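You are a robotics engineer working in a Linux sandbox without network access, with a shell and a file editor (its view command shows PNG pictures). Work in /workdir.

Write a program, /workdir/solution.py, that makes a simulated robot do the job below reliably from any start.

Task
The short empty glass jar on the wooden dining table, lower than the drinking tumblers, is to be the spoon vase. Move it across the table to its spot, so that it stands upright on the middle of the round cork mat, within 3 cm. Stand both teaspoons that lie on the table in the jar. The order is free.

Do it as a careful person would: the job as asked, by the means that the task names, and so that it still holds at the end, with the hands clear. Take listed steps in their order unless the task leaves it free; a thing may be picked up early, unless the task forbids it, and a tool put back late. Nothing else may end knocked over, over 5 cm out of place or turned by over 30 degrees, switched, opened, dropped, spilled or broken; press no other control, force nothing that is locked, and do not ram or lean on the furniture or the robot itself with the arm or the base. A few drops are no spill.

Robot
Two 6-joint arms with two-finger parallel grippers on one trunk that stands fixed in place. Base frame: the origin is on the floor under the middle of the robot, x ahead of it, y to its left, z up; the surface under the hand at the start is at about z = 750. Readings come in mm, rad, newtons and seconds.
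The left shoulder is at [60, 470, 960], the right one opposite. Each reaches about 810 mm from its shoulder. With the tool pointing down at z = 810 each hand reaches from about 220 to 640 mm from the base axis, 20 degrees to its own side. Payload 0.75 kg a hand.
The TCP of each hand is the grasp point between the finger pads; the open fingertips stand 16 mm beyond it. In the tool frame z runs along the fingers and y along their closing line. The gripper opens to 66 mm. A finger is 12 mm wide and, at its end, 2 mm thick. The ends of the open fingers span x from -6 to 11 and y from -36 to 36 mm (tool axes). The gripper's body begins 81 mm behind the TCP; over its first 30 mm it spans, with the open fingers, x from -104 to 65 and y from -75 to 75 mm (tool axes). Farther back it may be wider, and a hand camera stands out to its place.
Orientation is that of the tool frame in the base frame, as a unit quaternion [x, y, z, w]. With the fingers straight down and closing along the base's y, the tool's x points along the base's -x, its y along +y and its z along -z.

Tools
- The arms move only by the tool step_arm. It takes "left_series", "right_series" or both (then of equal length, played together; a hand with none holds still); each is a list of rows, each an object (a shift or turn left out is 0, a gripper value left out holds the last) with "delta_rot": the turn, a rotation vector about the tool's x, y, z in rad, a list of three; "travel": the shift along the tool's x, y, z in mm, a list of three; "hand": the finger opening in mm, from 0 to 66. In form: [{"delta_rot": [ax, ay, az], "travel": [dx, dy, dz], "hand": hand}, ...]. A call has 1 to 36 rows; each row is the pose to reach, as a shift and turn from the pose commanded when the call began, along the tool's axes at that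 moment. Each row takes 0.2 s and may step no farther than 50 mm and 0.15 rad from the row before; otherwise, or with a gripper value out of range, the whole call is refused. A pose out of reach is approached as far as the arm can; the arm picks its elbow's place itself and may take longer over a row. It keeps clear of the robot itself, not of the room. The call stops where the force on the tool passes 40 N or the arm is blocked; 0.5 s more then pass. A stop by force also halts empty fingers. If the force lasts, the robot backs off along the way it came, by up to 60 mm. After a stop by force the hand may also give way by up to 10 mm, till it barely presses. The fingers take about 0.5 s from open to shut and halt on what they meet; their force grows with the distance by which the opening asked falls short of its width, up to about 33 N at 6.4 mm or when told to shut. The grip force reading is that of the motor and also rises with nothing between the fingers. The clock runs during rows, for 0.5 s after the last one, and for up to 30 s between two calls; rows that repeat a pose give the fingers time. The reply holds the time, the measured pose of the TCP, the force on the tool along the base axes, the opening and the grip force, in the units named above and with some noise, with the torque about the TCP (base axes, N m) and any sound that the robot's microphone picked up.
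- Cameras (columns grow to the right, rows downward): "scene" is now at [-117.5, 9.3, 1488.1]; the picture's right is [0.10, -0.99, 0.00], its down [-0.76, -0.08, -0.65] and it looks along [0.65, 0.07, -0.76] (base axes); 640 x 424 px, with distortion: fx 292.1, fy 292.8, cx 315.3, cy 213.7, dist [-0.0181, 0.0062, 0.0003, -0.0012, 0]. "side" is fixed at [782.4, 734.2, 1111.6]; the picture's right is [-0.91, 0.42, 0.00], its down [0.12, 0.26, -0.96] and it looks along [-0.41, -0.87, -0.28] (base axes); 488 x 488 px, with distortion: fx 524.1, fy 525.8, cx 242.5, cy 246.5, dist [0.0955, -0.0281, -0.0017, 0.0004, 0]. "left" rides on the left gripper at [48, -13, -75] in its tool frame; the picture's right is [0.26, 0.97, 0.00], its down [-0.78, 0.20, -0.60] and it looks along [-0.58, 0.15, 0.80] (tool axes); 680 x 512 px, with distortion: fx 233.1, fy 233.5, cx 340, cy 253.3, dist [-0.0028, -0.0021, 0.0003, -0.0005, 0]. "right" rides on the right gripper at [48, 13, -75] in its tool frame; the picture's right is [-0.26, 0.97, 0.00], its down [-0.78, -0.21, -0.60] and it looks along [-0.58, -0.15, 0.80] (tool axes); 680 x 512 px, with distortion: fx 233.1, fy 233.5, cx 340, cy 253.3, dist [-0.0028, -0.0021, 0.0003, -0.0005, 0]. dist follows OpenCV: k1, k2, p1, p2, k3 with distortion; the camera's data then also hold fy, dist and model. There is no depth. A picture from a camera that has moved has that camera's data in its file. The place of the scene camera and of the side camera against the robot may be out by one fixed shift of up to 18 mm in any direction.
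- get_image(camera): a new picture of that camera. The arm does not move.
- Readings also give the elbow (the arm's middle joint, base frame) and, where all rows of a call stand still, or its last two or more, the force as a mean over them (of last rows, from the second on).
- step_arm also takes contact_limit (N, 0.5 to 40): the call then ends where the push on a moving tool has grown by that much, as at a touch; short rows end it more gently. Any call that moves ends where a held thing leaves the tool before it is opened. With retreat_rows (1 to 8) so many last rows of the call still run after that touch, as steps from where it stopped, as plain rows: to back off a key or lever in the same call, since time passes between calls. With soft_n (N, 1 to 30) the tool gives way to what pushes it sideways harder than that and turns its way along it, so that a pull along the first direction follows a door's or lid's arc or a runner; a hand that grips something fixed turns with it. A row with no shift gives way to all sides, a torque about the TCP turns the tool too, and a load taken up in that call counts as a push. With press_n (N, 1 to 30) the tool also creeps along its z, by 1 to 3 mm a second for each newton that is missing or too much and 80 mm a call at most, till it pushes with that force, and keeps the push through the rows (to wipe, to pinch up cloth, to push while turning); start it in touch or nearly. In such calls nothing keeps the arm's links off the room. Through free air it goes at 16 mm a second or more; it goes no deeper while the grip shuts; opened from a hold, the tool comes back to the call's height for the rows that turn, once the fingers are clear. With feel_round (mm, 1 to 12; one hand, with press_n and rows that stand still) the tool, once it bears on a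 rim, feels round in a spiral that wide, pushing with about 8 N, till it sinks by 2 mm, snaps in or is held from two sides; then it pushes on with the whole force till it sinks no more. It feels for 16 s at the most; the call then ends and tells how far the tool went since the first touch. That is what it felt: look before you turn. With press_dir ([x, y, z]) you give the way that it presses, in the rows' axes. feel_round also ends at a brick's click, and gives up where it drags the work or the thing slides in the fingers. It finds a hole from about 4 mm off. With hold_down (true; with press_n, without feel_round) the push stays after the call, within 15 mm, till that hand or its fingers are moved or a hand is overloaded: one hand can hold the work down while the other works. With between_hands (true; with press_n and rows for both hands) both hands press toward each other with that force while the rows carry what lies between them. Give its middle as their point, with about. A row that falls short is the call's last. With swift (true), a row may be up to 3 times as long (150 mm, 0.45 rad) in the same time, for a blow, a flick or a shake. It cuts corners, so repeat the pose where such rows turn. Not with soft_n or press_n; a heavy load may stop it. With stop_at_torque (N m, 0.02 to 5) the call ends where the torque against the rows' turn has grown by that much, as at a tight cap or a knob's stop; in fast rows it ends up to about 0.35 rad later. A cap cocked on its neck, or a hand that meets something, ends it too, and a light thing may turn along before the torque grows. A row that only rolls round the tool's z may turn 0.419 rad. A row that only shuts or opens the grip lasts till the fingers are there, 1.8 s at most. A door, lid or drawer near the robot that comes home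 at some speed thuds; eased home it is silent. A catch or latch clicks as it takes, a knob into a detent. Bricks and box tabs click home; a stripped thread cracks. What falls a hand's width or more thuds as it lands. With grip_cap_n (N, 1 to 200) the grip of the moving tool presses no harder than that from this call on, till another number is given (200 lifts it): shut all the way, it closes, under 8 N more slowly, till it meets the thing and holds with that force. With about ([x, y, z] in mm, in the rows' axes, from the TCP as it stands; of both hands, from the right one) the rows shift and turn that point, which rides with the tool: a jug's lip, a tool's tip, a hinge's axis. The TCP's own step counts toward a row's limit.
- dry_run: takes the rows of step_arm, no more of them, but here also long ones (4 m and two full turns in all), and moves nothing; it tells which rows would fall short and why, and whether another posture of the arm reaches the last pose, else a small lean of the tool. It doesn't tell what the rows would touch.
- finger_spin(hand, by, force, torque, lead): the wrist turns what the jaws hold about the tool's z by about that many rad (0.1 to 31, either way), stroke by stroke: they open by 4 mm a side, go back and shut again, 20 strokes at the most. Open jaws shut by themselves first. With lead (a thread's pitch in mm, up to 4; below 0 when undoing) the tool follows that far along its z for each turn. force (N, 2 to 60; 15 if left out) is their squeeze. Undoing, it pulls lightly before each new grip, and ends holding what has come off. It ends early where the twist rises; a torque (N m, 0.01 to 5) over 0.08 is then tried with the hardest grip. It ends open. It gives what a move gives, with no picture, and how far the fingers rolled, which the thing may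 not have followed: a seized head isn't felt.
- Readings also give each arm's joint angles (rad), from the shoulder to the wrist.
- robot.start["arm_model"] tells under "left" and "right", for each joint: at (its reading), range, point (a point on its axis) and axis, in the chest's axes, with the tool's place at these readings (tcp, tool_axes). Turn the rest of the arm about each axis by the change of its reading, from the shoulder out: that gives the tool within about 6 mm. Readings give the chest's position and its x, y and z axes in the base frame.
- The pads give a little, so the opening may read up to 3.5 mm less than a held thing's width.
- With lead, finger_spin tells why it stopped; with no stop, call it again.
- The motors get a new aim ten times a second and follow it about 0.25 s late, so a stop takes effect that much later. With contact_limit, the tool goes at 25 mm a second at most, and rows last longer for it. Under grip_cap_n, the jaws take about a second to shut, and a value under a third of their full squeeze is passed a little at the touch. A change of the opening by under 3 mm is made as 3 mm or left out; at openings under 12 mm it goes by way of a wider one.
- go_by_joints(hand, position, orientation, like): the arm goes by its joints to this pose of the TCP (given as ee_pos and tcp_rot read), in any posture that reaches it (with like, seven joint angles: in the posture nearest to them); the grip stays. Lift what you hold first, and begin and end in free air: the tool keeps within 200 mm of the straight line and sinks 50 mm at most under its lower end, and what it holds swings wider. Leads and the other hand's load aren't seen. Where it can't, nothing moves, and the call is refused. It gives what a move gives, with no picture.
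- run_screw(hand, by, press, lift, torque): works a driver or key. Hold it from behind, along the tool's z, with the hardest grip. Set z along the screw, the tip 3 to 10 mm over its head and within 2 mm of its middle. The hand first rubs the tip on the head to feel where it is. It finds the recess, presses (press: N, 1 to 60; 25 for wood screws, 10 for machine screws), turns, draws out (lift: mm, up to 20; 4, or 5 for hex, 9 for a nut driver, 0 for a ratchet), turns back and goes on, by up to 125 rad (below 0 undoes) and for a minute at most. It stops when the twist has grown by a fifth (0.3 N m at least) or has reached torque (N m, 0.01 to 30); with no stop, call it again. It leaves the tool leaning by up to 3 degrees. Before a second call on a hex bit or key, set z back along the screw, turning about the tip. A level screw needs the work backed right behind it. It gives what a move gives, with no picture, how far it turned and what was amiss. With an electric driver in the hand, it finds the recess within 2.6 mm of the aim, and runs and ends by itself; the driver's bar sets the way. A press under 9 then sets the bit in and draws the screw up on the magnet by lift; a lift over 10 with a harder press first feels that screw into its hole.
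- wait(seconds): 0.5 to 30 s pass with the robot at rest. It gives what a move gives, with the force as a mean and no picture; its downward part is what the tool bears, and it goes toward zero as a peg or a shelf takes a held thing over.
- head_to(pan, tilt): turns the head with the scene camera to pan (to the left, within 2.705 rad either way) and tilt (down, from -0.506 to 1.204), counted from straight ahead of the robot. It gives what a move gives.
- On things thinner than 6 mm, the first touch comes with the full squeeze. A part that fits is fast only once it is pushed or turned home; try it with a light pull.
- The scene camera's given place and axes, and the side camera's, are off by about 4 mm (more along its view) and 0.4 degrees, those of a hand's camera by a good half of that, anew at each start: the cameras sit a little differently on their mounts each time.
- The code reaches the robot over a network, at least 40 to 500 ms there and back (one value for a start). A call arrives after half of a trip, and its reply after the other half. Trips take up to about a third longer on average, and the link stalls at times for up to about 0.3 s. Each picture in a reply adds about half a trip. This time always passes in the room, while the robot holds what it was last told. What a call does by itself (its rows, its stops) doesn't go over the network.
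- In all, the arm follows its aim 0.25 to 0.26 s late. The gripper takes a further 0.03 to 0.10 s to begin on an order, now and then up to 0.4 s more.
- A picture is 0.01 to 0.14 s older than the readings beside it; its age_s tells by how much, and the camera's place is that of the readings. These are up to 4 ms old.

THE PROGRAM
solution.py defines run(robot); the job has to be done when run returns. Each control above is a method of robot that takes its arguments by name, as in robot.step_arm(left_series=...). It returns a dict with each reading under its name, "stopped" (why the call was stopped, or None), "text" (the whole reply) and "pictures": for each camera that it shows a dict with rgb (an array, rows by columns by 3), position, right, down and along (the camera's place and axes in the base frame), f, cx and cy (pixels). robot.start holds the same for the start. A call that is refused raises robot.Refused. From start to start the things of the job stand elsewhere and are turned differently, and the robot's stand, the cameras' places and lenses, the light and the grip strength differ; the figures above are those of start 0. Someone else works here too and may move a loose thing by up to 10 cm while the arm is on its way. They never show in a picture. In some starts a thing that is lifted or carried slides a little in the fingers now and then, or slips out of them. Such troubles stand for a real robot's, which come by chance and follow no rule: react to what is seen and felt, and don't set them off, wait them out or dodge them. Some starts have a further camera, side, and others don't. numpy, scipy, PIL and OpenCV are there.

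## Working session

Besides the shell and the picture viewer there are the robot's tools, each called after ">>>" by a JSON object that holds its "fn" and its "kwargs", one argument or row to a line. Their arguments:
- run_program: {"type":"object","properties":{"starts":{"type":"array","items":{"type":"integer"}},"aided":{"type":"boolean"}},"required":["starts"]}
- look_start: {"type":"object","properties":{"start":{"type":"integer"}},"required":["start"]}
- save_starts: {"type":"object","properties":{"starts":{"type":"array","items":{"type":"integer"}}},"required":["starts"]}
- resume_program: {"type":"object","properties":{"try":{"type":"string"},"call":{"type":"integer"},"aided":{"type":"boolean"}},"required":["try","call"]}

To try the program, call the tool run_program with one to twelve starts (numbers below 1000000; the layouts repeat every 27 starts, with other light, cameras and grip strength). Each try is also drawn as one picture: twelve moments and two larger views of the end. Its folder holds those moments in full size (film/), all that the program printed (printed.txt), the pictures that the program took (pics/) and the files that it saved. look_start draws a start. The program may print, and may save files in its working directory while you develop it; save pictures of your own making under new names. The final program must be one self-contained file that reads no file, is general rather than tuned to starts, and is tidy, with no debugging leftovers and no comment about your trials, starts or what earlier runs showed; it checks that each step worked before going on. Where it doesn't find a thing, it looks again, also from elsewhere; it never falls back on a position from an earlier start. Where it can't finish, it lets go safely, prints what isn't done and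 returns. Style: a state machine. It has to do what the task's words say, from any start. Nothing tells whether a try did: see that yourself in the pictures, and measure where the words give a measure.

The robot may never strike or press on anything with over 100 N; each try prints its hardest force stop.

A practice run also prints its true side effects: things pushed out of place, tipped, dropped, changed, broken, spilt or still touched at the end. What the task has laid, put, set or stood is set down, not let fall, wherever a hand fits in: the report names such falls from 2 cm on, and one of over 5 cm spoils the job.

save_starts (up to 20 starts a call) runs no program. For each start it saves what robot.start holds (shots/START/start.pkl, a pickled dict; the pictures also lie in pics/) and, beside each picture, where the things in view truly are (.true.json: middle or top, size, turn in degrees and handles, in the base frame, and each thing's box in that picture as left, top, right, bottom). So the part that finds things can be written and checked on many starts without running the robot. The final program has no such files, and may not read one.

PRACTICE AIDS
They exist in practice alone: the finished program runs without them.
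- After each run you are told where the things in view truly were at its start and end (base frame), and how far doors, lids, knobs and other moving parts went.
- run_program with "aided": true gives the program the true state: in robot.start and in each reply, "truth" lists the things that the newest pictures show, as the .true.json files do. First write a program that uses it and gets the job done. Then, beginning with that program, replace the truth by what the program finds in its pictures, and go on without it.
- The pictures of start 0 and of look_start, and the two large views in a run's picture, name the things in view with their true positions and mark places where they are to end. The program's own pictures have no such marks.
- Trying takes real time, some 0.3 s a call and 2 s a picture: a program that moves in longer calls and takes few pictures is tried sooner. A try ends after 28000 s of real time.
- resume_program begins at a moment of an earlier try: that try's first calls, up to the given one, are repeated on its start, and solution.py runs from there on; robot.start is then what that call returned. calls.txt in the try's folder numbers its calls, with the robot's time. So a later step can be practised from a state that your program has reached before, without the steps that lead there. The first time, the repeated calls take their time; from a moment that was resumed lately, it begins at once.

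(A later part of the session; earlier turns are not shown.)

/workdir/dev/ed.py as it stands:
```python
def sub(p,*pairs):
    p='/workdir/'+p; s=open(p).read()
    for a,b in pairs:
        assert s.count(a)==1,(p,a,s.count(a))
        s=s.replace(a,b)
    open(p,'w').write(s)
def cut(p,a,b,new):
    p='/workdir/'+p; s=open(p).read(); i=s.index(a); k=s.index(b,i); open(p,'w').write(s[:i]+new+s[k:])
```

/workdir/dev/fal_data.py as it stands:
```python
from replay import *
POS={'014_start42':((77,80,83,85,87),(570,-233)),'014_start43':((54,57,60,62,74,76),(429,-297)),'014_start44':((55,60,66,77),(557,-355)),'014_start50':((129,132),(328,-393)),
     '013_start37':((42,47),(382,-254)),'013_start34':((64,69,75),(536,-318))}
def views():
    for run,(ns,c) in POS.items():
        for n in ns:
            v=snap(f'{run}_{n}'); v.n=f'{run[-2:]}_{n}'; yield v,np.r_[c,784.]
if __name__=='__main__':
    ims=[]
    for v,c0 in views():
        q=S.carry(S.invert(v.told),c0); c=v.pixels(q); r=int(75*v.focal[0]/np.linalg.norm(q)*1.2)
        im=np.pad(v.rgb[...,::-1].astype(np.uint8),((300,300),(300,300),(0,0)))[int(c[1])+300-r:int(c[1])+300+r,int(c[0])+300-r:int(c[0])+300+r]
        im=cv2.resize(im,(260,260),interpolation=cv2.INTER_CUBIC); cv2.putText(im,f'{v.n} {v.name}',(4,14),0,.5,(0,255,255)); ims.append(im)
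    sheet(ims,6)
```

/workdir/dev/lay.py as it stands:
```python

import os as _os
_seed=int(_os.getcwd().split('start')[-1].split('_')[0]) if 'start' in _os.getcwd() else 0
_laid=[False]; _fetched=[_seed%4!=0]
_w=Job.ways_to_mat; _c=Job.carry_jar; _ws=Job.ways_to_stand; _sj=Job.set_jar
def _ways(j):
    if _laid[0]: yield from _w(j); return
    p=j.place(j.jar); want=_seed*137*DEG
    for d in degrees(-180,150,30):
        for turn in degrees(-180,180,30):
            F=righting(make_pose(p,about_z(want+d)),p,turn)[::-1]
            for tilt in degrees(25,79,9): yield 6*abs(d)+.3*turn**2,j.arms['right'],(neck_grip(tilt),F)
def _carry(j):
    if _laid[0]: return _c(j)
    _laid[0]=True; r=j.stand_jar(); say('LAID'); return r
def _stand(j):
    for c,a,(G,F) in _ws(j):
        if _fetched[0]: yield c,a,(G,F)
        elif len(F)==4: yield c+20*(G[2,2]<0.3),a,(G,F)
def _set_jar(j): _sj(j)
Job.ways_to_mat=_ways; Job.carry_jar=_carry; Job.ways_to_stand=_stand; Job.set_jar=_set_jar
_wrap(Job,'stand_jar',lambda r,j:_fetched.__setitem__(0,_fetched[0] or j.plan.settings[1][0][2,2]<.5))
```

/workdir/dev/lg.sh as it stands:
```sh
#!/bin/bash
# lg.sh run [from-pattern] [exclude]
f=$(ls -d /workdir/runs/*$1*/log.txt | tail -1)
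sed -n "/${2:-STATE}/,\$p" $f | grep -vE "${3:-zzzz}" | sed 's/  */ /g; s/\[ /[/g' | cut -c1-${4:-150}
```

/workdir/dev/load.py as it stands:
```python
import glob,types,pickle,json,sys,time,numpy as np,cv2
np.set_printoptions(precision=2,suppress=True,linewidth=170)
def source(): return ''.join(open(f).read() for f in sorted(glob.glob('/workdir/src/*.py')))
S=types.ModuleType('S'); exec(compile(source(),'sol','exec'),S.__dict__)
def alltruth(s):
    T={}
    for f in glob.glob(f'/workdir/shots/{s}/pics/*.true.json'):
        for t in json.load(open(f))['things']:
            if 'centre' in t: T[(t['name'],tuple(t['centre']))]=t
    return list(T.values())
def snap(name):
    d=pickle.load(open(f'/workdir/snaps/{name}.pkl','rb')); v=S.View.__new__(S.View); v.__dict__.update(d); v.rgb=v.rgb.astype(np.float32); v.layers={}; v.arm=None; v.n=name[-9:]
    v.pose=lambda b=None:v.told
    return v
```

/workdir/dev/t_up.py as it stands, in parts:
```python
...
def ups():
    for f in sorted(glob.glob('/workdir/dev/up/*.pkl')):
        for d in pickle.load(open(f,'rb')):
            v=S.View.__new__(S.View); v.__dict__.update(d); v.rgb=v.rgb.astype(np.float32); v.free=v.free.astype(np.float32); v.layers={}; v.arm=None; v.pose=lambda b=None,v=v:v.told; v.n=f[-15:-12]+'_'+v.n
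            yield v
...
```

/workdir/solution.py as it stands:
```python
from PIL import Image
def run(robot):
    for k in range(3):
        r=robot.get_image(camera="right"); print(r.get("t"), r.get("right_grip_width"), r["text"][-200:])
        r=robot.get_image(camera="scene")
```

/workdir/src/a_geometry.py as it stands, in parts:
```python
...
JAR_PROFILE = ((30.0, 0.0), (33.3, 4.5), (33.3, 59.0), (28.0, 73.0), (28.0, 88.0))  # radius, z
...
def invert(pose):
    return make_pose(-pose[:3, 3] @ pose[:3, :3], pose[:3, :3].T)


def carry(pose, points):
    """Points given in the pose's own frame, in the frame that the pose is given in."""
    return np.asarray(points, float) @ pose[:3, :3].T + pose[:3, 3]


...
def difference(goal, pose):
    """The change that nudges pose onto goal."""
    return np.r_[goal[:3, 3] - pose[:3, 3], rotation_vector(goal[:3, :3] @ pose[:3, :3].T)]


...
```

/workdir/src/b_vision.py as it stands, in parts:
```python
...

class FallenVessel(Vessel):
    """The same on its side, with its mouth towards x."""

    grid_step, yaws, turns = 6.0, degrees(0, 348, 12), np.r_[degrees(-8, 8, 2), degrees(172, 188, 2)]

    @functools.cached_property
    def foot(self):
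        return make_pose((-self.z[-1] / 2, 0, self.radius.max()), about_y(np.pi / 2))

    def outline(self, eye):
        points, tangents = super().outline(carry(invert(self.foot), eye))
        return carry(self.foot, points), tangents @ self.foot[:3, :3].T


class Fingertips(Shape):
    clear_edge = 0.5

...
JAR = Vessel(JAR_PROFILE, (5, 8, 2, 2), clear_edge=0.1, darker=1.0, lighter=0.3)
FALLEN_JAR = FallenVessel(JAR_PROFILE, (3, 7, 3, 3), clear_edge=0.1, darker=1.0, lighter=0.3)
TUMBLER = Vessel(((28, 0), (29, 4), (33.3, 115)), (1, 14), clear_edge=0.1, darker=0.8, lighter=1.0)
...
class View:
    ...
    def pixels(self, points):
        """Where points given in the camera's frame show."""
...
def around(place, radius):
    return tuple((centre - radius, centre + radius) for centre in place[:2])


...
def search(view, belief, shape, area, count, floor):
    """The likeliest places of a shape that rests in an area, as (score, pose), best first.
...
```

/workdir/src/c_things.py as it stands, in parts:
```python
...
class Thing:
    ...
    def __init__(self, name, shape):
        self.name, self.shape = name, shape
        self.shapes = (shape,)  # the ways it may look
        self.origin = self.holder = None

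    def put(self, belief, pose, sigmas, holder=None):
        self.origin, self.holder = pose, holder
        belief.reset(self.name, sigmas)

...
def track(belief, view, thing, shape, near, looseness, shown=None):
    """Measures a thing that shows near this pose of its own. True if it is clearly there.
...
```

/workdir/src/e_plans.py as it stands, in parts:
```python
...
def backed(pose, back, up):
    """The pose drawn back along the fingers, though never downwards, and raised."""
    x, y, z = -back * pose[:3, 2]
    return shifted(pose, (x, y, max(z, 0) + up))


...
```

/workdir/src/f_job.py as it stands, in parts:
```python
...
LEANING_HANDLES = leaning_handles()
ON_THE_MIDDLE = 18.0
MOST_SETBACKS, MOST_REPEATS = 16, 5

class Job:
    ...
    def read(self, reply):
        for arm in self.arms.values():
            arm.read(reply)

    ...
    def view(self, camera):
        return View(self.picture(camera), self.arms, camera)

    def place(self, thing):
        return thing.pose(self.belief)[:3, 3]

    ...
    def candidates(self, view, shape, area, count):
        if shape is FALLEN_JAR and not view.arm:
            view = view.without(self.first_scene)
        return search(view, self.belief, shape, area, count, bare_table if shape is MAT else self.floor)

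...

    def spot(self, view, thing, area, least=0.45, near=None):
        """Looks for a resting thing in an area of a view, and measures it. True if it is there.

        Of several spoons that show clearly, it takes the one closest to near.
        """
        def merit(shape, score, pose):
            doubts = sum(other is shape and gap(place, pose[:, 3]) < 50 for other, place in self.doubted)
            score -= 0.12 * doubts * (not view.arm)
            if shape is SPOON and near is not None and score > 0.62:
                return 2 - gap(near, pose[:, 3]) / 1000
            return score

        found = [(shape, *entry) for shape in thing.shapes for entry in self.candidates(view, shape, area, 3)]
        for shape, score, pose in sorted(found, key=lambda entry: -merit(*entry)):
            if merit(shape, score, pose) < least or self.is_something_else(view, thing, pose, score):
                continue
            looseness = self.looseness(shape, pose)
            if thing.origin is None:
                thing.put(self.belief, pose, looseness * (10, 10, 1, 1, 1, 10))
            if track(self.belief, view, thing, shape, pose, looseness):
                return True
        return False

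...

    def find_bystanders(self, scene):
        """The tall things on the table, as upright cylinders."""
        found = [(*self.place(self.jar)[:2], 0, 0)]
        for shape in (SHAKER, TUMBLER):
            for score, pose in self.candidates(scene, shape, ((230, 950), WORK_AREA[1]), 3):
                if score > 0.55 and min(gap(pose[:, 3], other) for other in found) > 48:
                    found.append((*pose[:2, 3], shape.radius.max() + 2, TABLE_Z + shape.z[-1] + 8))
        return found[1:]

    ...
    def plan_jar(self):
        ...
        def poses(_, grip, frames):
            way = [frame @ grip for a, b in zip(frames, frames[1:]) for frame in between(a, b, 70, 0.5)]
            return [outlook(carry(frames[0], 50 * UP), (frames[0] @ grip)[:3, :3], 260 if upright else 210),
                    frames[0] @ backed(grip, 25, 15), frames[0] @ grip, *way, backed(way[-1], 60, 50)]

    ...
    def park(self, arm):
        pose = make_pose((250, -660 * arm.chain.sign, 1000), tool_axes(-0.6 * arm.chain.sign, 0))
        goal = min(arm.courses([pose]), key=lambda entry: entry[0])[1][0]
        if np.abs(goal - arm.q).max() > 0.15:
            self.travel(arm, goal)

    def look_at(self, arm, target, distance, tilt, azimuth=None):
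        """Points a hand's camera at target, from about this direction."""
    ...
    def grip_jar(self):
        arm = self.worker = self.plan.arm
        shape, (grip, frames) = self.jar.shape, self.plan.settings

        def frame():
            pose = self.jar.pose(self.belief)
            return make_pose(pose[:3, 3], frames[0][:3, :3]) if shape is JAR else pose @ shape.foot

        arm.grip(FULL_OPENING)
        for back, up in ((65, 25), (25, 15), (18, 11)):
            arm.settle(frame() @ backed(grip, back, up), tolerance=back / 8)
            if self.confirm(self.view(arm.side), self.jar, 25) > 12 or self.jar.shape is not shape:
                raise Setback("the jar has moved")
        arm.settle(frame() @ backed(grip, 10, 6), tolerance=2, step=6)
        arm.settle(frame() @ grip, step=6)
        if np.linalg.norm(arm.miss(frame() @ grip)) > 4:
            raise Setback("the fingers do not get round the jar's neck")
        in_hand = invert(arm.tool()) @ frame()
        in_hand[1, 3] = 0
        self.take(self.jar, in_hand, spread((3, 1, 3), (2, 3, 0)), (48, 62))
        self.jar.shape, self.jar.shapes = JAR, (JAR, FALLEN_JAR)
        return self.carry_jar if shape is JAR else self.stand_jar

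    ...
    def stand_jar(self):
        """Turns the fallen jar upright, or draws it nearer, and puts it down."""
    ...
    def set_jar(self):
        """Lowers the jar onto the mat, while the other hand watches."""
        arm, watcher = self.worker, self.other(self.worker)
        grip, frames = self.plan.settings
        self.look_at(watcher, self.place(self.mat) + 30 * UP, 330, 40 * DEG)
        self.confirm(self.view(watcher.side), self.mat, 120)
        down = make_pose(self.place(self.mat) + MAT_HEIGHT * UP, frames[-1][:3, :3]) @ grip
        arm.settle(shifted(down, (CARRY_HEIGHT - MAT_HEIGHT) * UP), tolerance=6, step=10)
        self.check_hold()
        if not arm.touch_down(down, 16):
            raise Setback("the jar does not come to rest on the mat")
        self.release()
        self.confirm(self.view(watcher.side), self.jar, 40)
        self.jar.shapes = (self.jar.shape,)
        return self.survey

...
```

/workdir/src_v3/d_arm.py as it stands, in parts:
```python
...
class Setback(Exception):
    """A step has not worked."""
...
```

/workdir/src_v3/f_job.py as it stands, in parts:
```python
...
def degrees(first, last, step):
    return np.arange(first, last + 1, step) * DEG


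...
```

View /workdir/v/a.jpg

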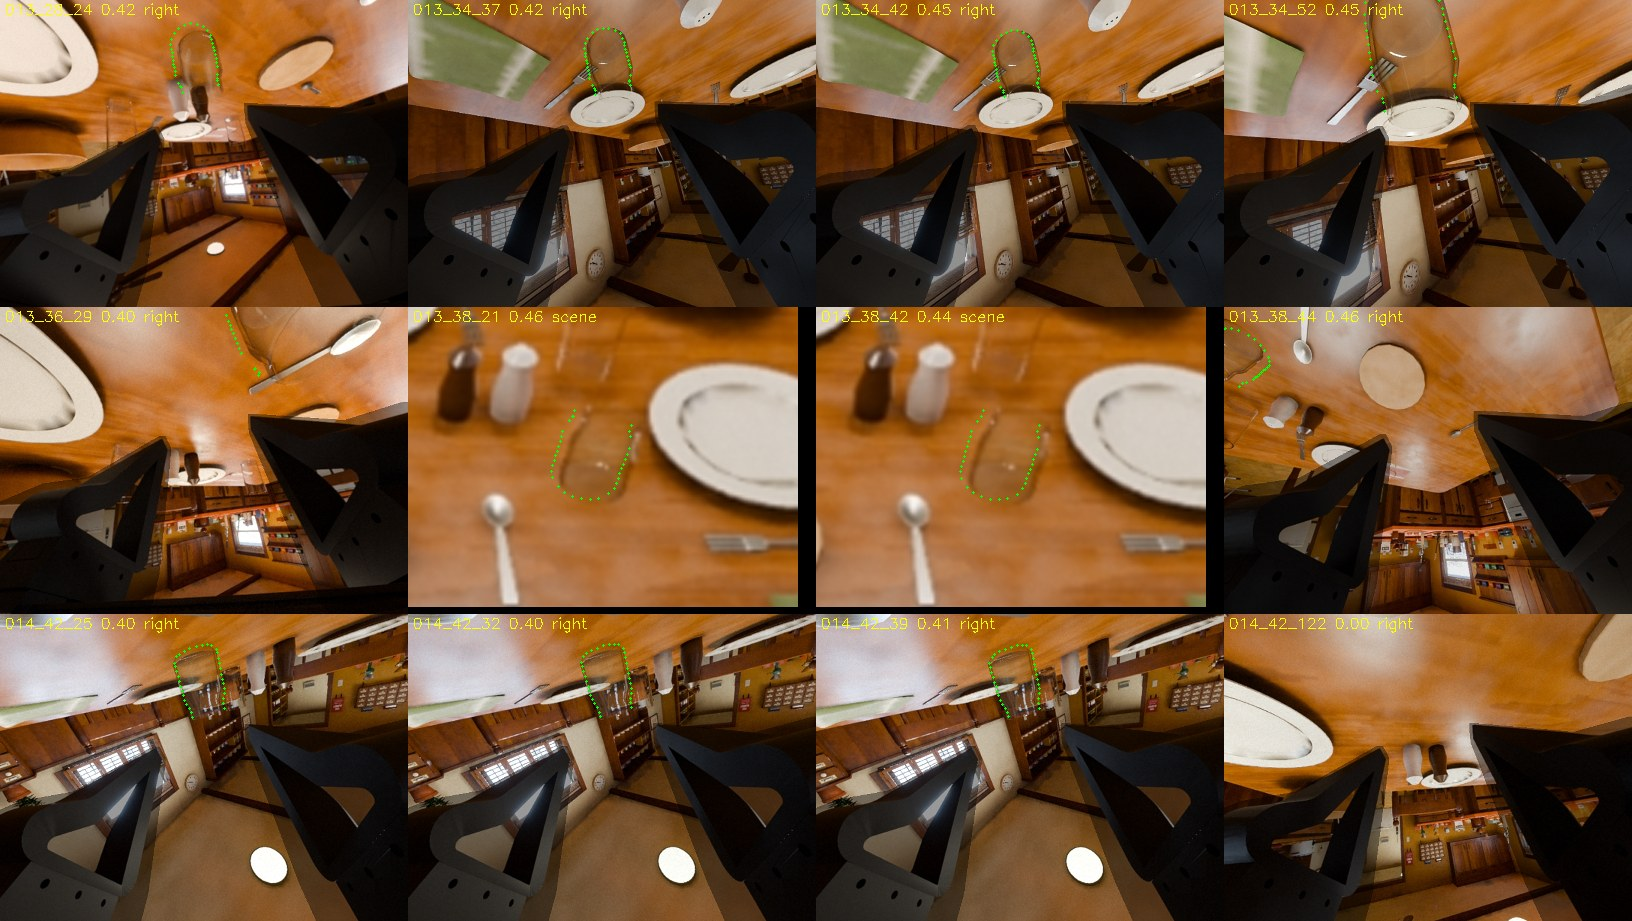

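```bash
cd /workdir && python3 - <<'E'
import sys; sys.path.insert(0,'dev')
from ed import *
sub('src/a_geometry.py' if False else 'src/b_vision.py') if False else None
import re
p='/workdir/src/b_vision.py'; s=open(p).read()
print('FallenVessel' in s)
sub('src/b_vision.py',
('''        return carry(self.foot, points), tangents @ self.foot[:3, :3].T
''','''        return carry(self.foot, points), tangents @ self.foot[:3, :3].T

    def contrast(self, step):
        return 2 * step[..., 2] - step[..., 0]
'''),
("FallenVessel(JAR_PROFILE, (3, 7, 3, 3), clear_edge=0.1, darker=1.0, lighter=0.3)","FallenVessel(JAR_PROFILE, (3, 7, 3, 3), clear_edge=0.06)"))
E
cat > /tmp/x.py <<'E'
import sys; sys.path.insert(0,'/workdir/dev')
from t_up import *
from fal_data import views
R=[]
for i,v in enumerate(ups()):
    if v.name!='scene' and i%3: continue
    fl=lambda x,y:np.full(np.shape(x),750+12.*(v.true[2]>800))
    r=[S.search(v,None,sh,S.around(v.true,45),1,fl)[0][0] for sh in (S.JAR,S.FALLEN_JAR)]
    R.append((v.name=='scene',*r))
    if r[1]>r[0]-.05: print(v.n,v.name,np.array(r),v.true)
R=np.array(R)
for k in (1,0): m=R[:,0]==k; print(k,np.percentile(R[m,2],[10,50,90,100]),np.percentile(R[m,1]-R[m,2],[0,3,10,50]))
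for v,c in views(): print(v.n,v.name,np.array([S.search(v,None,sh,S.around(c,45),1,S.bare_table)[0][0] for sh in (S.JAR,S.FALLEN_JAR)]))
E
time python3 /tmp/x.py
```

```text
True
012_29_84 scene [0.68 0.65] [436. -15. 806.]
012_29_124 scene [0.66 0.7 ] [436. -15. 806.]
012_30_127 scene [0.68 0.7 ] [417. -66. 806.]
012_33_66 scene [0.67 0.63] [ 410. -117.  806.]
012_33_102 scene [0.69 0.64] [ 410. -118.  806.]
012_46_100 scene [0.67 0.65] [609. -79. 806.]
012_46_135 scene [0.64 0.67] [609. -79. 806.]
012_47_55 scene [0.61 0.66] [577.  28. 806.]
012_47_93 scene [0.61 0.68] [577.  28. 806.]
012_47_127 scene [0.6  0.68] [577.  28. 806.]
013_31_91 scene [0.72 0.68] [476. -95. 806.]
013_31_134 scene [0.72 0.67] [476. -95. 806.]
013_32_21 scene [0.47 0.58] [ 651. -299.  794.]
013_32_55 scene [0.58 0.59] [486.   7. 806.]
013_32_94 scene [0.64 0.67] [486.   7. 806.]
013_32_133 scene [0.63 0.68] [486.   7. 806.]
013_35_21 scene [0.68 0.65] [ 625. -200.  794.]
013_35_188 scene [0.71 0.69] [525.  -8. 806.]
013_38_21 scene [0.46 0.56] [ 634. -338.  794.]
013_38_42 scene [0.44 0.59] [ 632. -331.  794.]
013_39_87 right [0.51 0.48] [ 371. -100.  806.]
013_39_90 scene [0.69 0.66] [ 371. -100.  806.]
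013_40_144 scene [0.68 0.67] [542. -21. 806.]
013_41_21 scene [0.53 0.58] [ 653. -327.  794.]
1 [0.56 0.61 0.67 0.7 ] [-0.15 -0.09 -0.04  0.1 ]
0 [0.27 0.39 0.5  0.6 ] [0.03 0.09 0.14 0.25]
42_77 scene [0.26 0.8 ]
42_80 right [0.26 0.72]
42_83 right [0.28 0.66]
42_85 right [0.19 0.72]
42_87 right [0.22 0.59]
43_54 scene [0.27 0.81]
43_57 right [0.3  0.74]
43_60 right [0.25 0.65]
43_62 right [0.2  0.59]
43_74 right [0.24 0.63]
43_76 right [0.19 0.72]
44_55 scene [0.24 0.64]
44_60 right [0.29 0.48]
44_66 right [0.22 0.56]
44_77 right [0.23 0.66]
50_129 scene [0.26 0.77]
50_132 right [0.22 0.6 ]
37_42 scene [0.31 0.82]
37_47 right [0.25 0.64]
34_64 scene [0.22 0.78]
34_69 right [0.22 0.74]
34_75 right [0.19 0.47]
real	0m33.154s
user	0m49.659s
sys	0m2.613s
```

```bash
cd /workdir && python3 - <<'E'
import sys; sys.path.insert(0,'dev')
from ed import *
sub('src/c_things.py',("        self.shapes = (shape,)  # the ways it may look\n",""))
cut('src/f_job.py',"    def spot(self","    def find_bystanders",'''    def spot(self, view, thing, area, least=0.45, near=None, shapes=None):
        """Looks for a resting thing in an area of a view, and measures it. True if it is there.

        Of several spoons that show clearly, it takes the one closest to near.
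        """
        def merit(shape, score, pose):
            doubts = sum(other is shape and gap(place, pose[:, 3]) < 50 for other, place in self.doubted)
            score -= 0.12 * doubts * (not view.arm)
            if shape is SPOON and near is not None and score > 0.62:
                return 2 - gap(near, pose[:, 3]) / 1000
            return score

        found = [(shape, *entry) for shape in shapes or [thing.shape]
                 for entry in self.candidates(view, shape, area, 3)]
        for shape, score, pose in sorted(found, key=lambda entry: -merit(*entry)):
            if merit(shape, score, pose) < least or self.is_something_else(view, shape, score, pose):
                continue
            looseness = self.looseness(shape, pose)
            if thing.origin is None:
                thing.put(self.belief, pose, looseness * (10, 10, 1, 1, 1, 10))
            if track(self.belief, view, thing, shape, pose, looseness):
                return True
        return False

    def is_something_else(self, view, shape, score, pose):
        """Whether a find is rather a shaker, a tumbler, the standing jar or a spoon in the jar."""
        def shows(rival, least, radius=20):
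            return self.candidates(view, rival, around(pose[:, 3], radius), 1)[0][0] > least

        if shape is FALLEN_JAR and shows(JAR, FAINT_JAR, radius=45):
            return True
        if shape in (JAR, FALLEN_JAR):
            return shows(SHAKER, score + 0.05) or shows(TUMBLER, score + 0.05)
        if shape is SPOON:
            to_camera = invert(view.pose(self.belief))
            middle = view.pixels(carry(to_camera, pose[:3, 3]))
            shown = [view.pixels(carry(to_camera, self.place(self.jar) + line)) for line in self.handles]
            return any(np.linalg.norm(pixels - middle, axis=1).min() < 5 for pixels in shown)
        return False

    def confirm(self, view, thing, radius):
        """Measures a thing again, and tells how far it is from where it was thought to be."""
        before = thing.pose(self.belief)
        least = FAINT_JAR if thing is self.jar else 0.45
        if not self.spot(view, thing, around(before[:, 3], radius), least, near=before[:, 3]):
            if radius > 50:
                self.doubted.append((thing.shape, before[:3, 3]))
            raise Setback(f"the {thing.name} does not show where it was")
        self.doubted = [entry for entry in self.doubted if gap(entry[1], self.place(thing)) > 50]
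        change = difference(thing.pose(self.belief), before)
        return np.linalg.norm(change[:3]) + SPOON_HALF * abs(change[5])

    def find(self, thing, scene, near=None):
        """Finds a thing in the scene picture or, failing that, with the hands' cameras."""
        shapes = (JAR, FALLEN_JAR) if thing is self.jar and self.setbacks else None
        areas, targets = [WORK_AREA], list(SEARCH_TARGETS)
        if thing.origin is not None:
            targets.sort(key=lambda target: gap(target, self.place(thing)))
            if near is None:
                areas.insert(0, around(self.place(thing), 20))
        if any(self.spot(scene, thing, area, near=near, shapes=shapes) for area in areas):
            return
        for target in targets:
            arm = self.arms["left" if target[1] > 0 else "right"]
            self.look_at(arm, target, 380, 15 * DEG)
            seen = self.spot(self.view(arm.side), thing, around(target, 220), 0.52, shapes=shapes)
            self.park(arm)
            if seen:
                return
        raise Setback(f"no {thing.name} is to be seen")

''')
sub('src/f_job.py',
("ON_THE_MIDDLE = 18.0\n","""SEARCH_TARGETS = np.array([(x, y, TABLE_Z) for x in (420, 620) for y in (0, -300, 300)])
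FAINT_JAR = 0.37  # the least score of a jar that is where it is expected
ON_THE_MIDDLE = 18.0
"""),
("        self.jar.shape, self.jar.shapes = JAR, (JAR, FALLEN_JAR)\n",""),
("        self.jar.shapes = (self.jar.shape,)\n",""),
(" > 12 or self.jar.shape is not shape:"," > 12:"),
)
sub('dev/lay.py',("_laid[0]=True; r=j.stand_jar()","_laid[0]=True; j.setbacks.append('laid'); r=j.stand_jar()"))
sub('dev/lay.py',("degrees(25,79,9)","degrees(25,61,9)"))
E
grep -n "shapes" src/*.py; python3 dev/build.py && cat dev/lay.py >> solution.py
```

```text
src/b_vision.py:3:# ------------------------------------------------------------------------------- shapes
src/f_job.py:94:    def spot(self, view, thing, area, least=0.45, near=None, shapes=None):
src/f_job.py:106:        found = [(shape, *entry) for shape in shapes or [thing.shape]
src/f_job.py:148:        shapes = (JAR, FALLEN_JAR) if thing is self.jar and self.setbacks else None
src/f_job.py:154:        if any(self.spot(scene, thing, area, near=near, shapes=shapes) for area in areas):
src/f_job.py:159:            seen = self.spot(self.view(arm.side), thing, around(target, 220), 0.52, shapes=shapes)
```

>>> {"fn": "run_program", "kwargs": {
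  "starts": [43,44,45,49,50,48],
  "aided": true
}}

```text
start 43: the program ran to its end; ended at 227 s after 110 calls; force stops 0; side effects: none; picture: runs/016_start43/film.png
truly, at the start (base frame, mm): empty jelly jar middle [427.0, -299.0, 794.0], turned -17.0 degrees; cork trivet middle [440.0, 33.0, 756.0], turned -23.0 degrees; teaspoon middle [490.0, 222.0, 753.0], turned -84.0 degrees; window stand middle [3310.0, 2500.0, 390.0], turned 0.0 degrees; teaspoon middle [472.0, -174.0, 753.0], turned 171.0 degrees; pepper shaker middle [602.0, -210.0, 792.0], turned 90.0 degrees; salt shaker middle [602.0, -270.0, 792.0], turned 90.0 degrees
truly, at the end (base frame, mm): empty jelly jar middle [441.0, 33.0, 806.0], turned 8.0 degrees; cork trivet middle [440.0, 33.0, 756.0], turned -23.0 degrees; teaspoon middle [490.0, 222.0, 753.0], turned -84.0 degrees; window stand middle [3310.0, 2500.0, 390.0], turned 0.0 degrees; teaspoon middle [472.0, -174.0, 753.0], turned 171.0 degrees; pepper shaker middle [602.0, -210.0, 792.0], turned 90.0 degrees; salt shaker middle [602.0, -270.0, 792.0], turned 90.0 degrees
Not done: the jar is not on the middle of the mat; only 0 of the 2 teaspoons seen standing in the jar

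start 44: the program ran to its end; ended at 370 s after 189 calls; force stops 0; side effects: none; picture: runs/016_start44/film.png
truly, at the start (base frame, mm): empty jelly jar middle [553.0, -354.0, 794.0], turned 10.0 degrees; cork trivet middle [529.0, -40.0, 756.0], turned 4.0 degrees; teaspoon middle [514.0, 209.0, 753.0], turned 103.0 degrees; teaspoon middle [474.0, -207.0, 753.0], turned -167.0 degrees; salt shaker middle [651.0, -320.0, 792.0], turned 90.0 degrees; pepper shaker middle [651.0, -260.0, 792.0], turned 90.0 degrees
truly, at the end (base frame, mm): empty jelly jar middle [531.0, -40.0, 806.0], turned -35.0 degrees; cork trivet middle [529.0, -40.0, 756.0], turned 4.0 degrees; teaspoon middle [514.0, 209.0, 753.0], turned 103.0 degrees; window stand middle [3310.0, 2450.0, 390.0], turned 0.0 degrees; teaspoon middle [474.0, -207.0, 753.0], turned -167.0 degrees; pepper shaker middle [651.0, -260.0, 792.0], turned 90.0 degrees; salt shaker middle [651.0, -320.0, 792.0], turned 90.0 degrees; tumbler middle [860.0, -20.0, 808.0], turned 90.0 degrees
Setback: the jar does not show where it was.
Setback: the jar has moved.
Setback: the jar has moved.
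Not done: the jar is not on the middle of the mat; only 0 of the 2 teaspoons seen standing in the jar

start 45: the program ran to its end; ended at 256 s after 126 calls; force stops 0; side effects: none; picture: runs/016_start45/film.png
truly, at the start (base frame, mm): empty jelly jar middle [476.0, -324.0, 794.0], turned 105.0 degrees; cork trivet middle [468.0, 40.0, 756.0], turned -87.0 degrees; teaspoon middle [409.0, 205.0, 753.0], turned -66.0 degrees; teaspoon middle [511.0, -190.0, 753.0], turned 7.0 degrees; napkin middle [360.0, -500.0, 752.0], its own corners [[436.0, -577.0, 751.0], [437.0, -570.0, 752.0], [431.0, -572.0, 753.0], [430.0, -573.0, 754.0]], 26% lying open; fork middle [500.0, -480.0, 752.0], turned 90.0 degrees; supper plate middle [650.0, -480.0, 761.0], turned 90.0 degrees
truly, at the end (base frame, mm): empty jelly jar middle [470.0, 41.0, 806.0], turned 109.0 degrees; cork trivet middle [468.0, 40.0, 756.0], turned -87.0 degrees; teaspoon middle [409.0, 205.0, 753.0], turned -66.0 degrees; teaspoon middle [511.0, -190.0, 753.0], turned 7.0 degrees; tumbler middle [760.0, 80.0, 808.0], turned 90.0 degrees; pepper shaker middle [721.0, -160.0, 792.0], turned 90.0 degrees; salt shaker middle [721.0, -220.0, 792.0], turned 90.0 degrees
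Setback: the jar does not show where it was.
Not done: the jar is not on the middle of the mat; only 0 of the 2 teaspoons seen standing in the jar

start 49: the program ran to its end; ended at 231 s after 119 calls; force stops 0; side effects: none; picture: runs/016_start49/film.png
truly, at the start (base frame, mm): empty jelly jar middle [396.0, -335.0, 794.0], turned -100.0 degrees; cork trivet middle [384.0, -31.0, 756.0], turned -45.0 degrees; teaspoon middle [503.0, 165.0, 753.0], turned 103.0 degrees; teaspoon middle [336.0, -267.0, 753.0], turned 2.0 degrees; pepper shaker middle [546.0, -210.0, 792.0], turned 90.0 degrees; salt shaker middle [546.0, -270.0, 792.0], turned 90.0 degrees
truly, at the end (base frame, mm): empty jelly jar middle [385.0, -31.0, 806.0], turned -122.0 degrees; cork trivet middle [384.0, -31.0, 756.0], turned -45.0 degrees; teaspoon middle [503.0, 165.0, 753.0], turned 103.0 degrees; window stand middle [3209.0, 2501.0, 390.0], turned 0.0 degrees; teaspoon middle [336.0, -267.0, 753.0], turned 2.0 degrees; pepper shaker middle [546.0, -210.0, 792.0], turned 90.0 degrees; salt shaker middle [546.0, -270.0, 792.0], turned 90.0 degrees; tumbler middle [760.0, 30.0, 808.0], turned 90.0 degrees
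Not done: the jar is not on the middle of the mat; only 0 of the 2 teaspoons seen standing in the jar

start 50: the program ran to its end; ended at 204 s after 115 calls; force stops 0; side effects: none; picture: runs/016_start50/film.png
truly, at the start (base frame, mm): empty jelly jar middle [427.0, -406.0, 794.0], turned -136.0 degrees; cork trivet middle [399.0, -77.0, 756.0], turned 98.0 degrees; teaspoon middle [542.0, 156.0, 753.0], turned 15.0 degrees; teaspoon middle [443.0, -264.0, 753.0], turned -166.0 degrees; napkin middle [360.0, -550.0, 752.0], its own corners [[436.0, -627.0, 751.0], [437.0, -620.0, 752.0], [431.0, -622.0, 753.0], [430.0, -623.0, 754.0]], 26% lying open; salt shaker middle [600.0, -321.0, 792.0], turned 90.0 degrees; fork middle [500.0, -530.0, 752.0], turned 90.0 degrees; pepper shaker middle [600.0, -261.0, 792.0], turned 90.0 degrees; supper plate middle [650.0, -530.0, 761.0], turned 90.0 degrees
truly, at the end (base frame, mm): empty jelly jar middle [401.0, -76.0, 806.0], turned -109.0 degrees; cork trivet middle [399.0, -77.0, 756.0], turned 98.0 degrees; teaspoon middle [542.0, 156.0, 753.0], turned 15.0 degrees; window stand middle [3210.0, 2500.0, 390.0], turned 0.0 degrees; teaspoon middle [443.0, -264.0, 753.0], turned -166.0 degrees; pepper shaker middle [600.0, -261.0, 792.0], turned 90.0 degrees; salt shaker middle [600.0, -321.0, 792.0], turned 90.0 degrees; tumbler middle [760.0, 30.0, 808.0], turned 90.0 degrees
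Not done: the jar is not on the middle of the mat; only 0 of the 2 teaspoons seen standing in the jar

start 48: the program ran to its end; ended at 258 s after 111 calls; force stops 0; side effects: jar h tipped; picture: runs/016_start48/film.png
truly, at the start (base frame, mm): empty jelly jar middle [493.0, -421.0, 794.0], turned -129.0 degrees; cork trivet middle [433.0, -66.0, 756.0], turned 62.0 degrees; teaspoon middle [513.0, 130.0, 753.0], turned -30.0 degrees; teaspoon middle [512.0, -255.0, 753.0], turned 65.0 degrees; napkin middle [460.0, -550.0, 752.0], its own corners [[536.0, -627.0, 751.0], [537.0, -620.0, 752.0], [531.0, -622.0, 753.0], [530.0, -623.0, 754.0]], 26% lying open; salt shaker middle [623.0, -270.0, 792.0], turned 90.0 degrees; pepper shaker middle [623.0, -210.0, 792.0], turned 90.0 degrees; fork middle [600.0, -530.0, 752.0], turned 90.0 degrees
truly, at the end (base frame, mm): empty jelly jar middle [493.0, -422.0, 784.0], turned -173.0 degrees; cork trivet middle [433.0, -66.0, 756.0], turned 62.0 degrees; teaspoon middle [513.0, 130.0, 753.0], turned -30.0 degrees; teaspoon middle [512.0, -255.0, 753.0], turned 65.0 degrees; salt shaker middle [623.0, -270.0, 792.0], turned 90.0 degrees; napkin middle [460.0, -550.0, 752.0], its own corners [[536.0, -627.0, 751.0], [537.0, -620.0, 752.0], [531.0, -622.0, 753.0], [530.0, -623.0, 754.0]], 26% lying open; fork middle [600.0, -530.0, 752.0], turned 90.0 degrees; pepper shaker middle [623.0, -210.0, 792.0], turned 90.0 degrees; supper plate middle [750.0, -530.0, 761.0], turned 90.0 degrees; tumbler middle [880.0, -370.0, 808.0], turned 90.0 degrees
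Setback: the jar does not show where it was.
Setback: the jar does not show where it was.
Setback: the jar does not show where it was.
Setback: the jar does not show where it was.
Setback: the jar does not show where it was.
Not done: the jar is not on the middle of the mat; only 0 of the 2 teaspoons seen standing in the jar
```

```bash
cd /workdir && for r in 48 44 45; do echo == $r; dev/lg.sh 016_start$r "LAID" "move|swing|grip |aim_at|shaker|tumbler|mat |bystand|STATE (survey|let)" 140 | head -$([ $r = 44 ] && echo 60 || echo 24); done
```

```text
== 48
 115.7 #51 LAID
 121.8 #53 search scene jar 0.22@506,-430 0.18@480,-412 0.17@505,-400
 121.8 #53 search scene fallen 0.65@496,-420 0.19@488,-432 0.19@488,-432
 121.8 #53 track scene jar-fallen True q0.97 v1.00 at [496.1 -419. 784. ] err [3.1 3. 0. ] 
 121.8 #53 STATE approach_jar
 121.8 #53 plan the jar right cost 18.6 [115, 0, -266, 90] [-7 24 90 20 75 -111]
 131.0 #56 search right fallen 0.59@494,-411 0.43@498,-447 0.42@604,-283
 131.0 #56 track right jar-fallen True q0.78 v1.00 at [495.1 -415.4 784. ] err [2.1 6.6 0. ] 
 131.0 #56 plan the jar right cost 18.2 [115, 0, -265, 90] [-6 24 90 20 75 -112]
 131.0 #56 STATE grip_jar
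 136.5 #59 search right fallen 0.33@494,-408 0.33@498,-418 0.26@480,-420
 136.5 #59 SETBACK the jar does not show where it was
 150.2 #65 search scene jar 0.22@505,-428 0.20@470,-419 0.16@497,-396
 150.2 #65 search scene fallen 0.67@495,-417 0.21@471,-429 0.21@471,-429
 150.2 #65 track scene jar-fallen True q0.94 v1.00 at [495.3 -416.1 784. ] err [2.3 5.9 0. ] 
 150.2 #65 STATE approach_jar
 150.2 #65 plan the jar right cost 18.6 [115, 0, -265, 91] [-6 24 90 20 76 -112]
 159.3 #68 search right fallen 0.57@495,-414 0.51@613,-278 0.40@499,-450
 159.3 #68 track right jar-fallen True q0.81 v1.00 at [495.1 -415.2 784. ] err [2.1 6.8 -0. ] 
 159.3 #68 plan the jar right cost 18.2 [115, 0, -265, 90] [-6 24 90 21 75 -112]
 159.3 #68 STATE grip_jar
 164.7 #71 search right fallen 0.36@492,-400 0.24@506,-436 0.23@478,-424
 164.7 #71 SETBACK the jar does not show where it was
 178.4 #77 search scene jar 0.22@505,-427 0.18@479,-408 0.16@510,-404
== 44
 139.3 #62 LAID
 143.4 #64 search scene jar 0.27@537,-289 0.18@510,-323 0.18@510,-323
 143.4 #64 search scene fallen 0.70@526,-300 0.30@516,-284 0.15@514,-310
 143.4 #64 track scene jar-fallen True q0.84 v1.00 at [525.8 -300. 784. ] err [-2.2 -1. 1. ] 
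 143.4 #64 STATE approach_jar
 143.4 #64 plan the jar right cost 21.2 [115, 0, -95, 145] [30 46 51 -20 98 127]
 152.5 #67 search right fallen 0.66@528,-300 0.32@646,-266 0.30@450,-188
 152.5 #67 track right jar-fallen True q0.75 v1.00 at [526.5 -300.2 784.1] err [-1.5 -1.2 1.1] 
 152.5 #67 plan the jar right cost 20.8 [115, 0, -95, 93] [30 45 51 -20 98 126]
 152.5 #67 STATE grip_jar
 157.7 #70 search right fallen 0.38@526,-297 0.26@538,-277 0.25@514,-315
 157.7 #70 track right jar-fallen True q1.00 v0.34 MOVED at [527.5 -291.4 784.1] err [-0.5 7.6 1.1] 
 160.0 #72 search right fallen 0.60@528,-288 0.31@542,-276 0.29@498,-278
 160.0 #72 track right jar-fallen True q1.00 v0.59 at [527.7 -290.9 784.1] err [-0.3 8.1 1.1] 
 162.0 #74 search right fallen 0.50@527,-308 0.41@531,-278 0.25@511,-282
 162.0 #74 track right jar-fallen True q0.61 v0.72 MOVED at [526.3 -304.9 784. ] err [-1.7 -5.9 1. ] 
 175.2 #80 search scene jar 0.27@538,-286 0.25@533,-325 0.18@513,-319
 175.2 #80 search scene fallen 0.73@526,-299 0.14@516,-313 0.14@516,-313
 175.2 #80 track scene jar-fallen True q0.84 v1.00 at [526.2 -302.3 784. ] err [-1.8 -3.3 1. ] 
 175.2 #80 STATE approach_jar
 175.2 #80 plan the jar right cost 21.3 [115, 0, -96, -94] [30 46 50 -20 99 127]
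 184.1 #83 search right fallen 0.70@526,-300 0.41@530,-252 0.31@458,-192
 184.1 #83 track right jar-fallen True q0.81 v1.00 at [526.7 -301.8 784.1] err [-1.3 -2.8 1.1] 
 184.1 #83 plan the jar right cost 20.9 [115, 0, -96, -94] [30 46 50 -20 99 126]
 184.1 #83 STATE grip_jar
 189.4 #86 search right fallen 0.40@528,-293 0.26@512,-275 0.22@508,-315
 189.4 #86 track right jar-fallen True q1.00 v0.34 MOVED at [528.3 -290.9 784.1] err [0.3 8.1 1.1] 
 202.7 #92 search scene jar 0.28@539,-286 0.19@514,-318 0.19@514,-318
 202.7 #92 search scene fallen 0.73@526,-299 0.16@520,-299 0.16@520,-299
 202.7 #92 track scene jar-fallen True q0.84 v1.00 MOVED at [527.2 -300.4 784. ] err [-0.8 -1.4 1. ] 
 202.7 #92 STATE approach_jar
 202.7 #92 plan the jar right cost 22.2 [115, 0, -95, -93] [30 46 51 -20 98 126]
 211.5 #95 search right fallen 0.70@527,-300 0.39@529,-256 0.34@645,-272
 211.5 #95 track right jar-fallen True q0.81 v1.00 at [527.3 -300.4 784. ] err [-0.7 -1.4 1. ] 
 211.5 #95 plan the jar right cost 21.6 [115, 0, -95, -93] [30 46 51 -20 98 126]
 211.5 #95 STATE grip_jar
 216.7 #98 search right fallen 0.38@526,-299 0.26@538,-277 0.23@510,-265
 216.7 #98 track right jar-fallen True q0.75 v0.38 at [527.7 -299. 784. ] err [-0.3 -0. 1. ] 
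 219.0 #100 search right fallen 0.48@527,-306 0.29@501,-288 0.22@555,-278
 219.0 #100 track right jar-fallen True q0.74 v0.59 at [527.8 -299.2 784. ] err [-0.2 -0.2 1. ] 
 222.0 #103 search right fallen 0.45@527,-306 0.45@531,-288 0.31@509,-296
 222.0 #103 track right jar-fallen True q0.62 v0.50 MOVED at [527.2 -303.5 784. ] err [-0.8 -4.5 1. ] 
 227.1 #106 STATE stand_jar
 249.3 #122 touch True [-3.2 0.3 8.6]
 264.0 #128 search scene jar 0.22@388,-330 0.18@389,-376 0.13@360,-381
 264.0 #128 search scene fallen 0.72@376,-345 0.35@380,-363 0.13@354,-373
 264.0 #128 track scene jar-fallen True q0.94 v1.00 at [377.5 -348.2 783.9] err [1.5 -4.2 -0.1] 
 264.0 #128 STATE approach_jar
 264.0 #128 plan the jar right cost 1.8 [70, 0, -92, -92] [-4 1 124 24 58 76]
 271.5 #131 search right fallen 0.66@377,-342 0.51@243,-250 0.51@265,-416
 271.5 #131 track right jar-fallen True q0.78 v1.00 at [377.5 -346. 784.1] err [1.5 -2. 0.1] 
 271.5 #131 plan the jar right cost 1.5 [70, 0, -93, -93] [-3 1 124 25 58 78]
 271.5 #131 STATE grip_jar
 276.3 #134 search right fallen 0.67@379,-341 0.24@393,-327 0.24@363,-325
 276.3 #134 track right jar-fallen True q1.00 v0.62 MOVED at [378.3 -340.8 784.1] err [2.3 3.2 0.1] 
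 280.0 #137 search right fallen 0.56@377,-340 0.38@377,-318 0.21@391,-318
 280.0 #137 track right jar-fallen True q1.00 v0.62 at [378.2 -339.9 784.1] err [2.2 4.1 0.1] 
 283.1 #140 search right fallen 0.58@377,-345 0.35@377,-313 0.20@391,-315
 283.1 #140 track right jar-fallen True q1.00 v0.69 at [378.3 -339.8 784.1] err [2.3 4.2 0.1] 
 291.9 #146 STATE stand_jar
== 45
 119.9 #53 LAID
 125.3 #55 search scene jar 0.22@488,-333 0.15@453,-337 0.15@453,-337
 125.3 #55 search scene fallen 0.70@482,-316 0.21@472,-332 0.21@472,-332
 125.3 #55 track scene jar-fallen True q0.88 v1.00 at [480.8 -316.8 784. ] err [5.8 6.2 -0. ] 
 125.3 #55 STATE approach_jar
 125.3 #55 plan the jar right cost 2.0 [79, 0, 73, 103] [28 34 70 -8 86 -46]
 133.9 #58 search right fallen 0.53@481,-319 0.37@479,-397 0.36@505,-439
 133.9 #58 track right jar-fallen False q0.59 v1.00 at [480.8 -316.8 784. ] err [5.8 6.2 -0. ] 
 133.9 #58 SETBACK the jar does not show where it was
 140.2 #60 search scene jar 0.20@487,-330 0.16@468,-330 0.16@468,-330
 140.2 #60 search scene fallen 0.68@479,-321 0.20@473,-333 0.20@473,-333
 140.2 #60 track scene jar-fallen True q0.91 v1.00 at [480.7 -317. 784. ] err [5.7 6. -0. ] 
 140.2 #60 STATE approach_jar
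 140.2 #60 plan the jar right cost 2.0 [79, 0, 73, 103] [28 34 70 -8 86 -46]
 148.4 #63 search right fallen 0.54@481,-319 0.39@481,-397 0.33@509,-425
 148.4 #63 track right jar-fallen True q0.75 v1.00 MOVED at [480.4 -321.1 783.9] err [5.4 1.9 -0.1] 
 148.4 #63 plan the jar right cost 1.4 [70, 0, 78, 108] [32 41 61 -14 94 -47]
 151.7 #64 STATE grip_jar
 154.9 #67 search right fallen 0.52@481,-320 0.29@467,-300 0.24@467,-342
 154.9 #67 track right jar-fallen True q0.81 v0.66 at [481.2 -321.1 783.9] err [6.2 1.9 -0.1] 
 157.4 #69 search right fallen 0.58@482,-314 0.20@458,-348 0.15@460,-334
 157.4 #69 track right jar-fallen True q0.73 v0.69 at [480.9 -320.5 783.9] err [5.9 2.5 -0.1] 
 159.4 #71 search right fallen 0.59@482,-318 0.22@458,-352 0.14@458,-334
 159.4 #71 track right jar-fallen True q0.73 v0.69 at [481. -320.4 783.9] err [6. 2.6 -0.1] 
```

```bash
cd /workdir && python3 dev/replay.py 016_start48 56,59,71 0.7 None 3 >/dev/null && cp v/a.jpg /tmp/1.jpg && python3 dev/replay.py 016_start44 70,72,74 0.7 None 3 >/dev/null && cp v/a.jpg /tmp/2.jpg && python3 dev/replay.py 016_start45 58,63,69 0.7 None 3 > /dev/null && python3 -c "
import cv2,numpy as np
cv2.imwrite('/workdir/v/a.jpg',np.vstack([cv2.imread(f) for f in ('/tmp/1.jpg','/tmp/2.jpg','/workdir/v/a.jpg')]))"
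```

```text
(no output)
```

View /workdir/v/a.jpg

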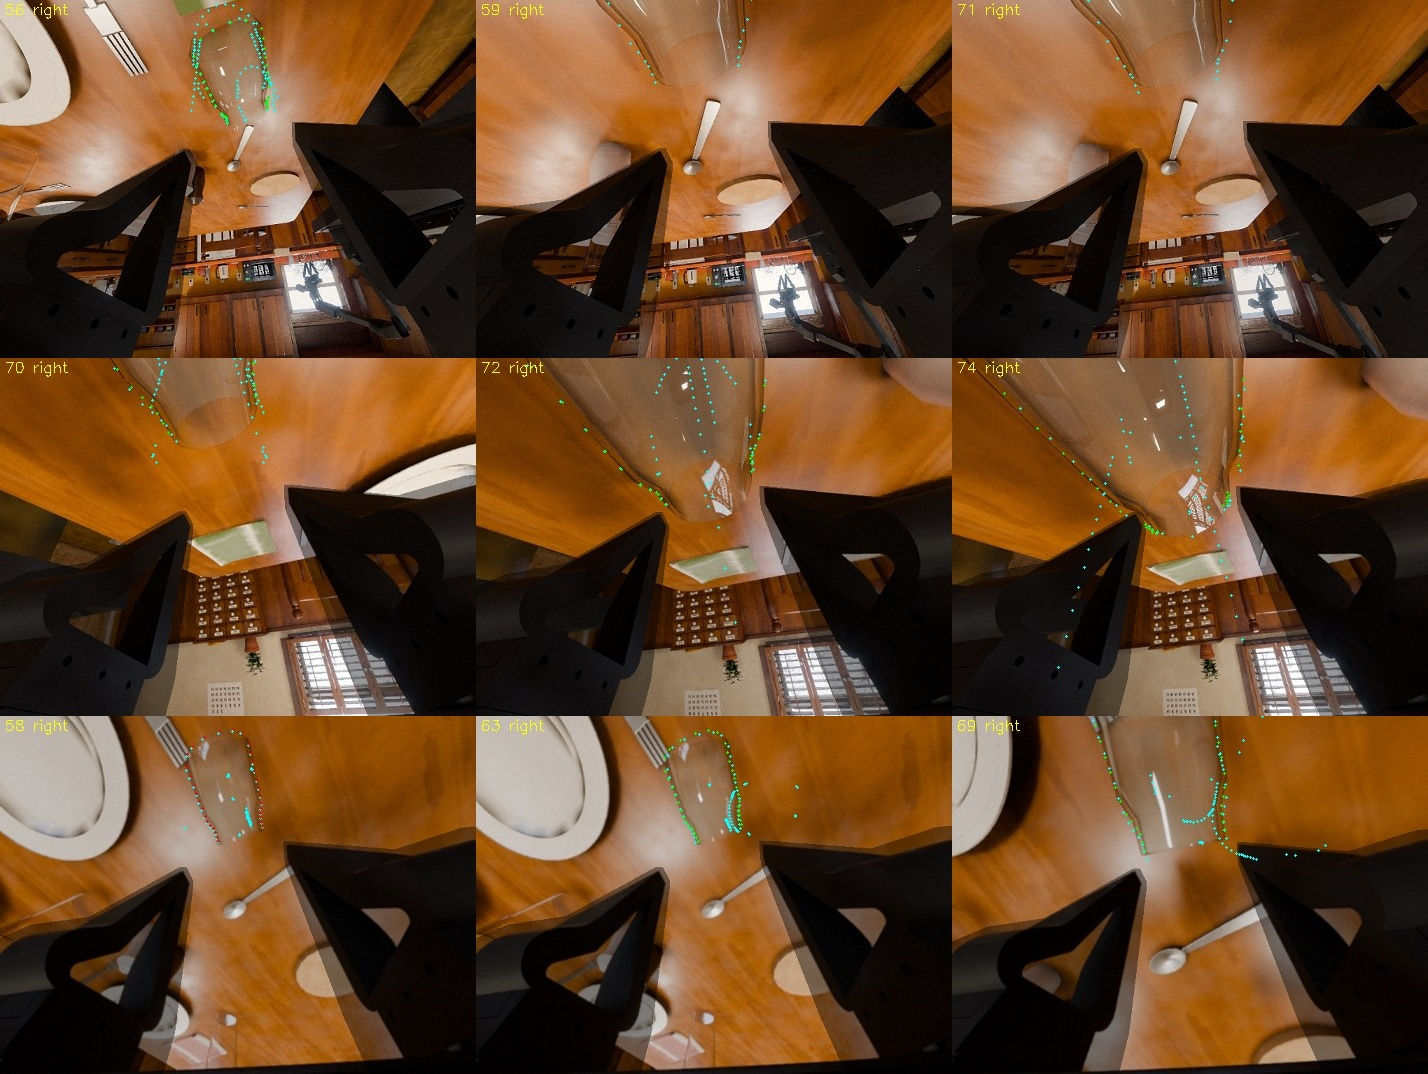

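```bash
cd /workdir && python3 - <<'E'
import sys; sys.path.insert(0,'dev')
from ed import *
sub('src/f_job.py',
("frames[0] @ backed(grip, 25, 15)","backed(frames[0] @ grip, 25, 15)"),
("frame() @ backed(grip, back, up)","backed(frame() @ grip, back, up)"),
("frame() @ backed(grip, 10, 6)","backed(frame() @ grip, 10, 6)"))
E
python3 dev/build.py && cat dev/lay.py >> solution.py
```

```text
(no output)
```

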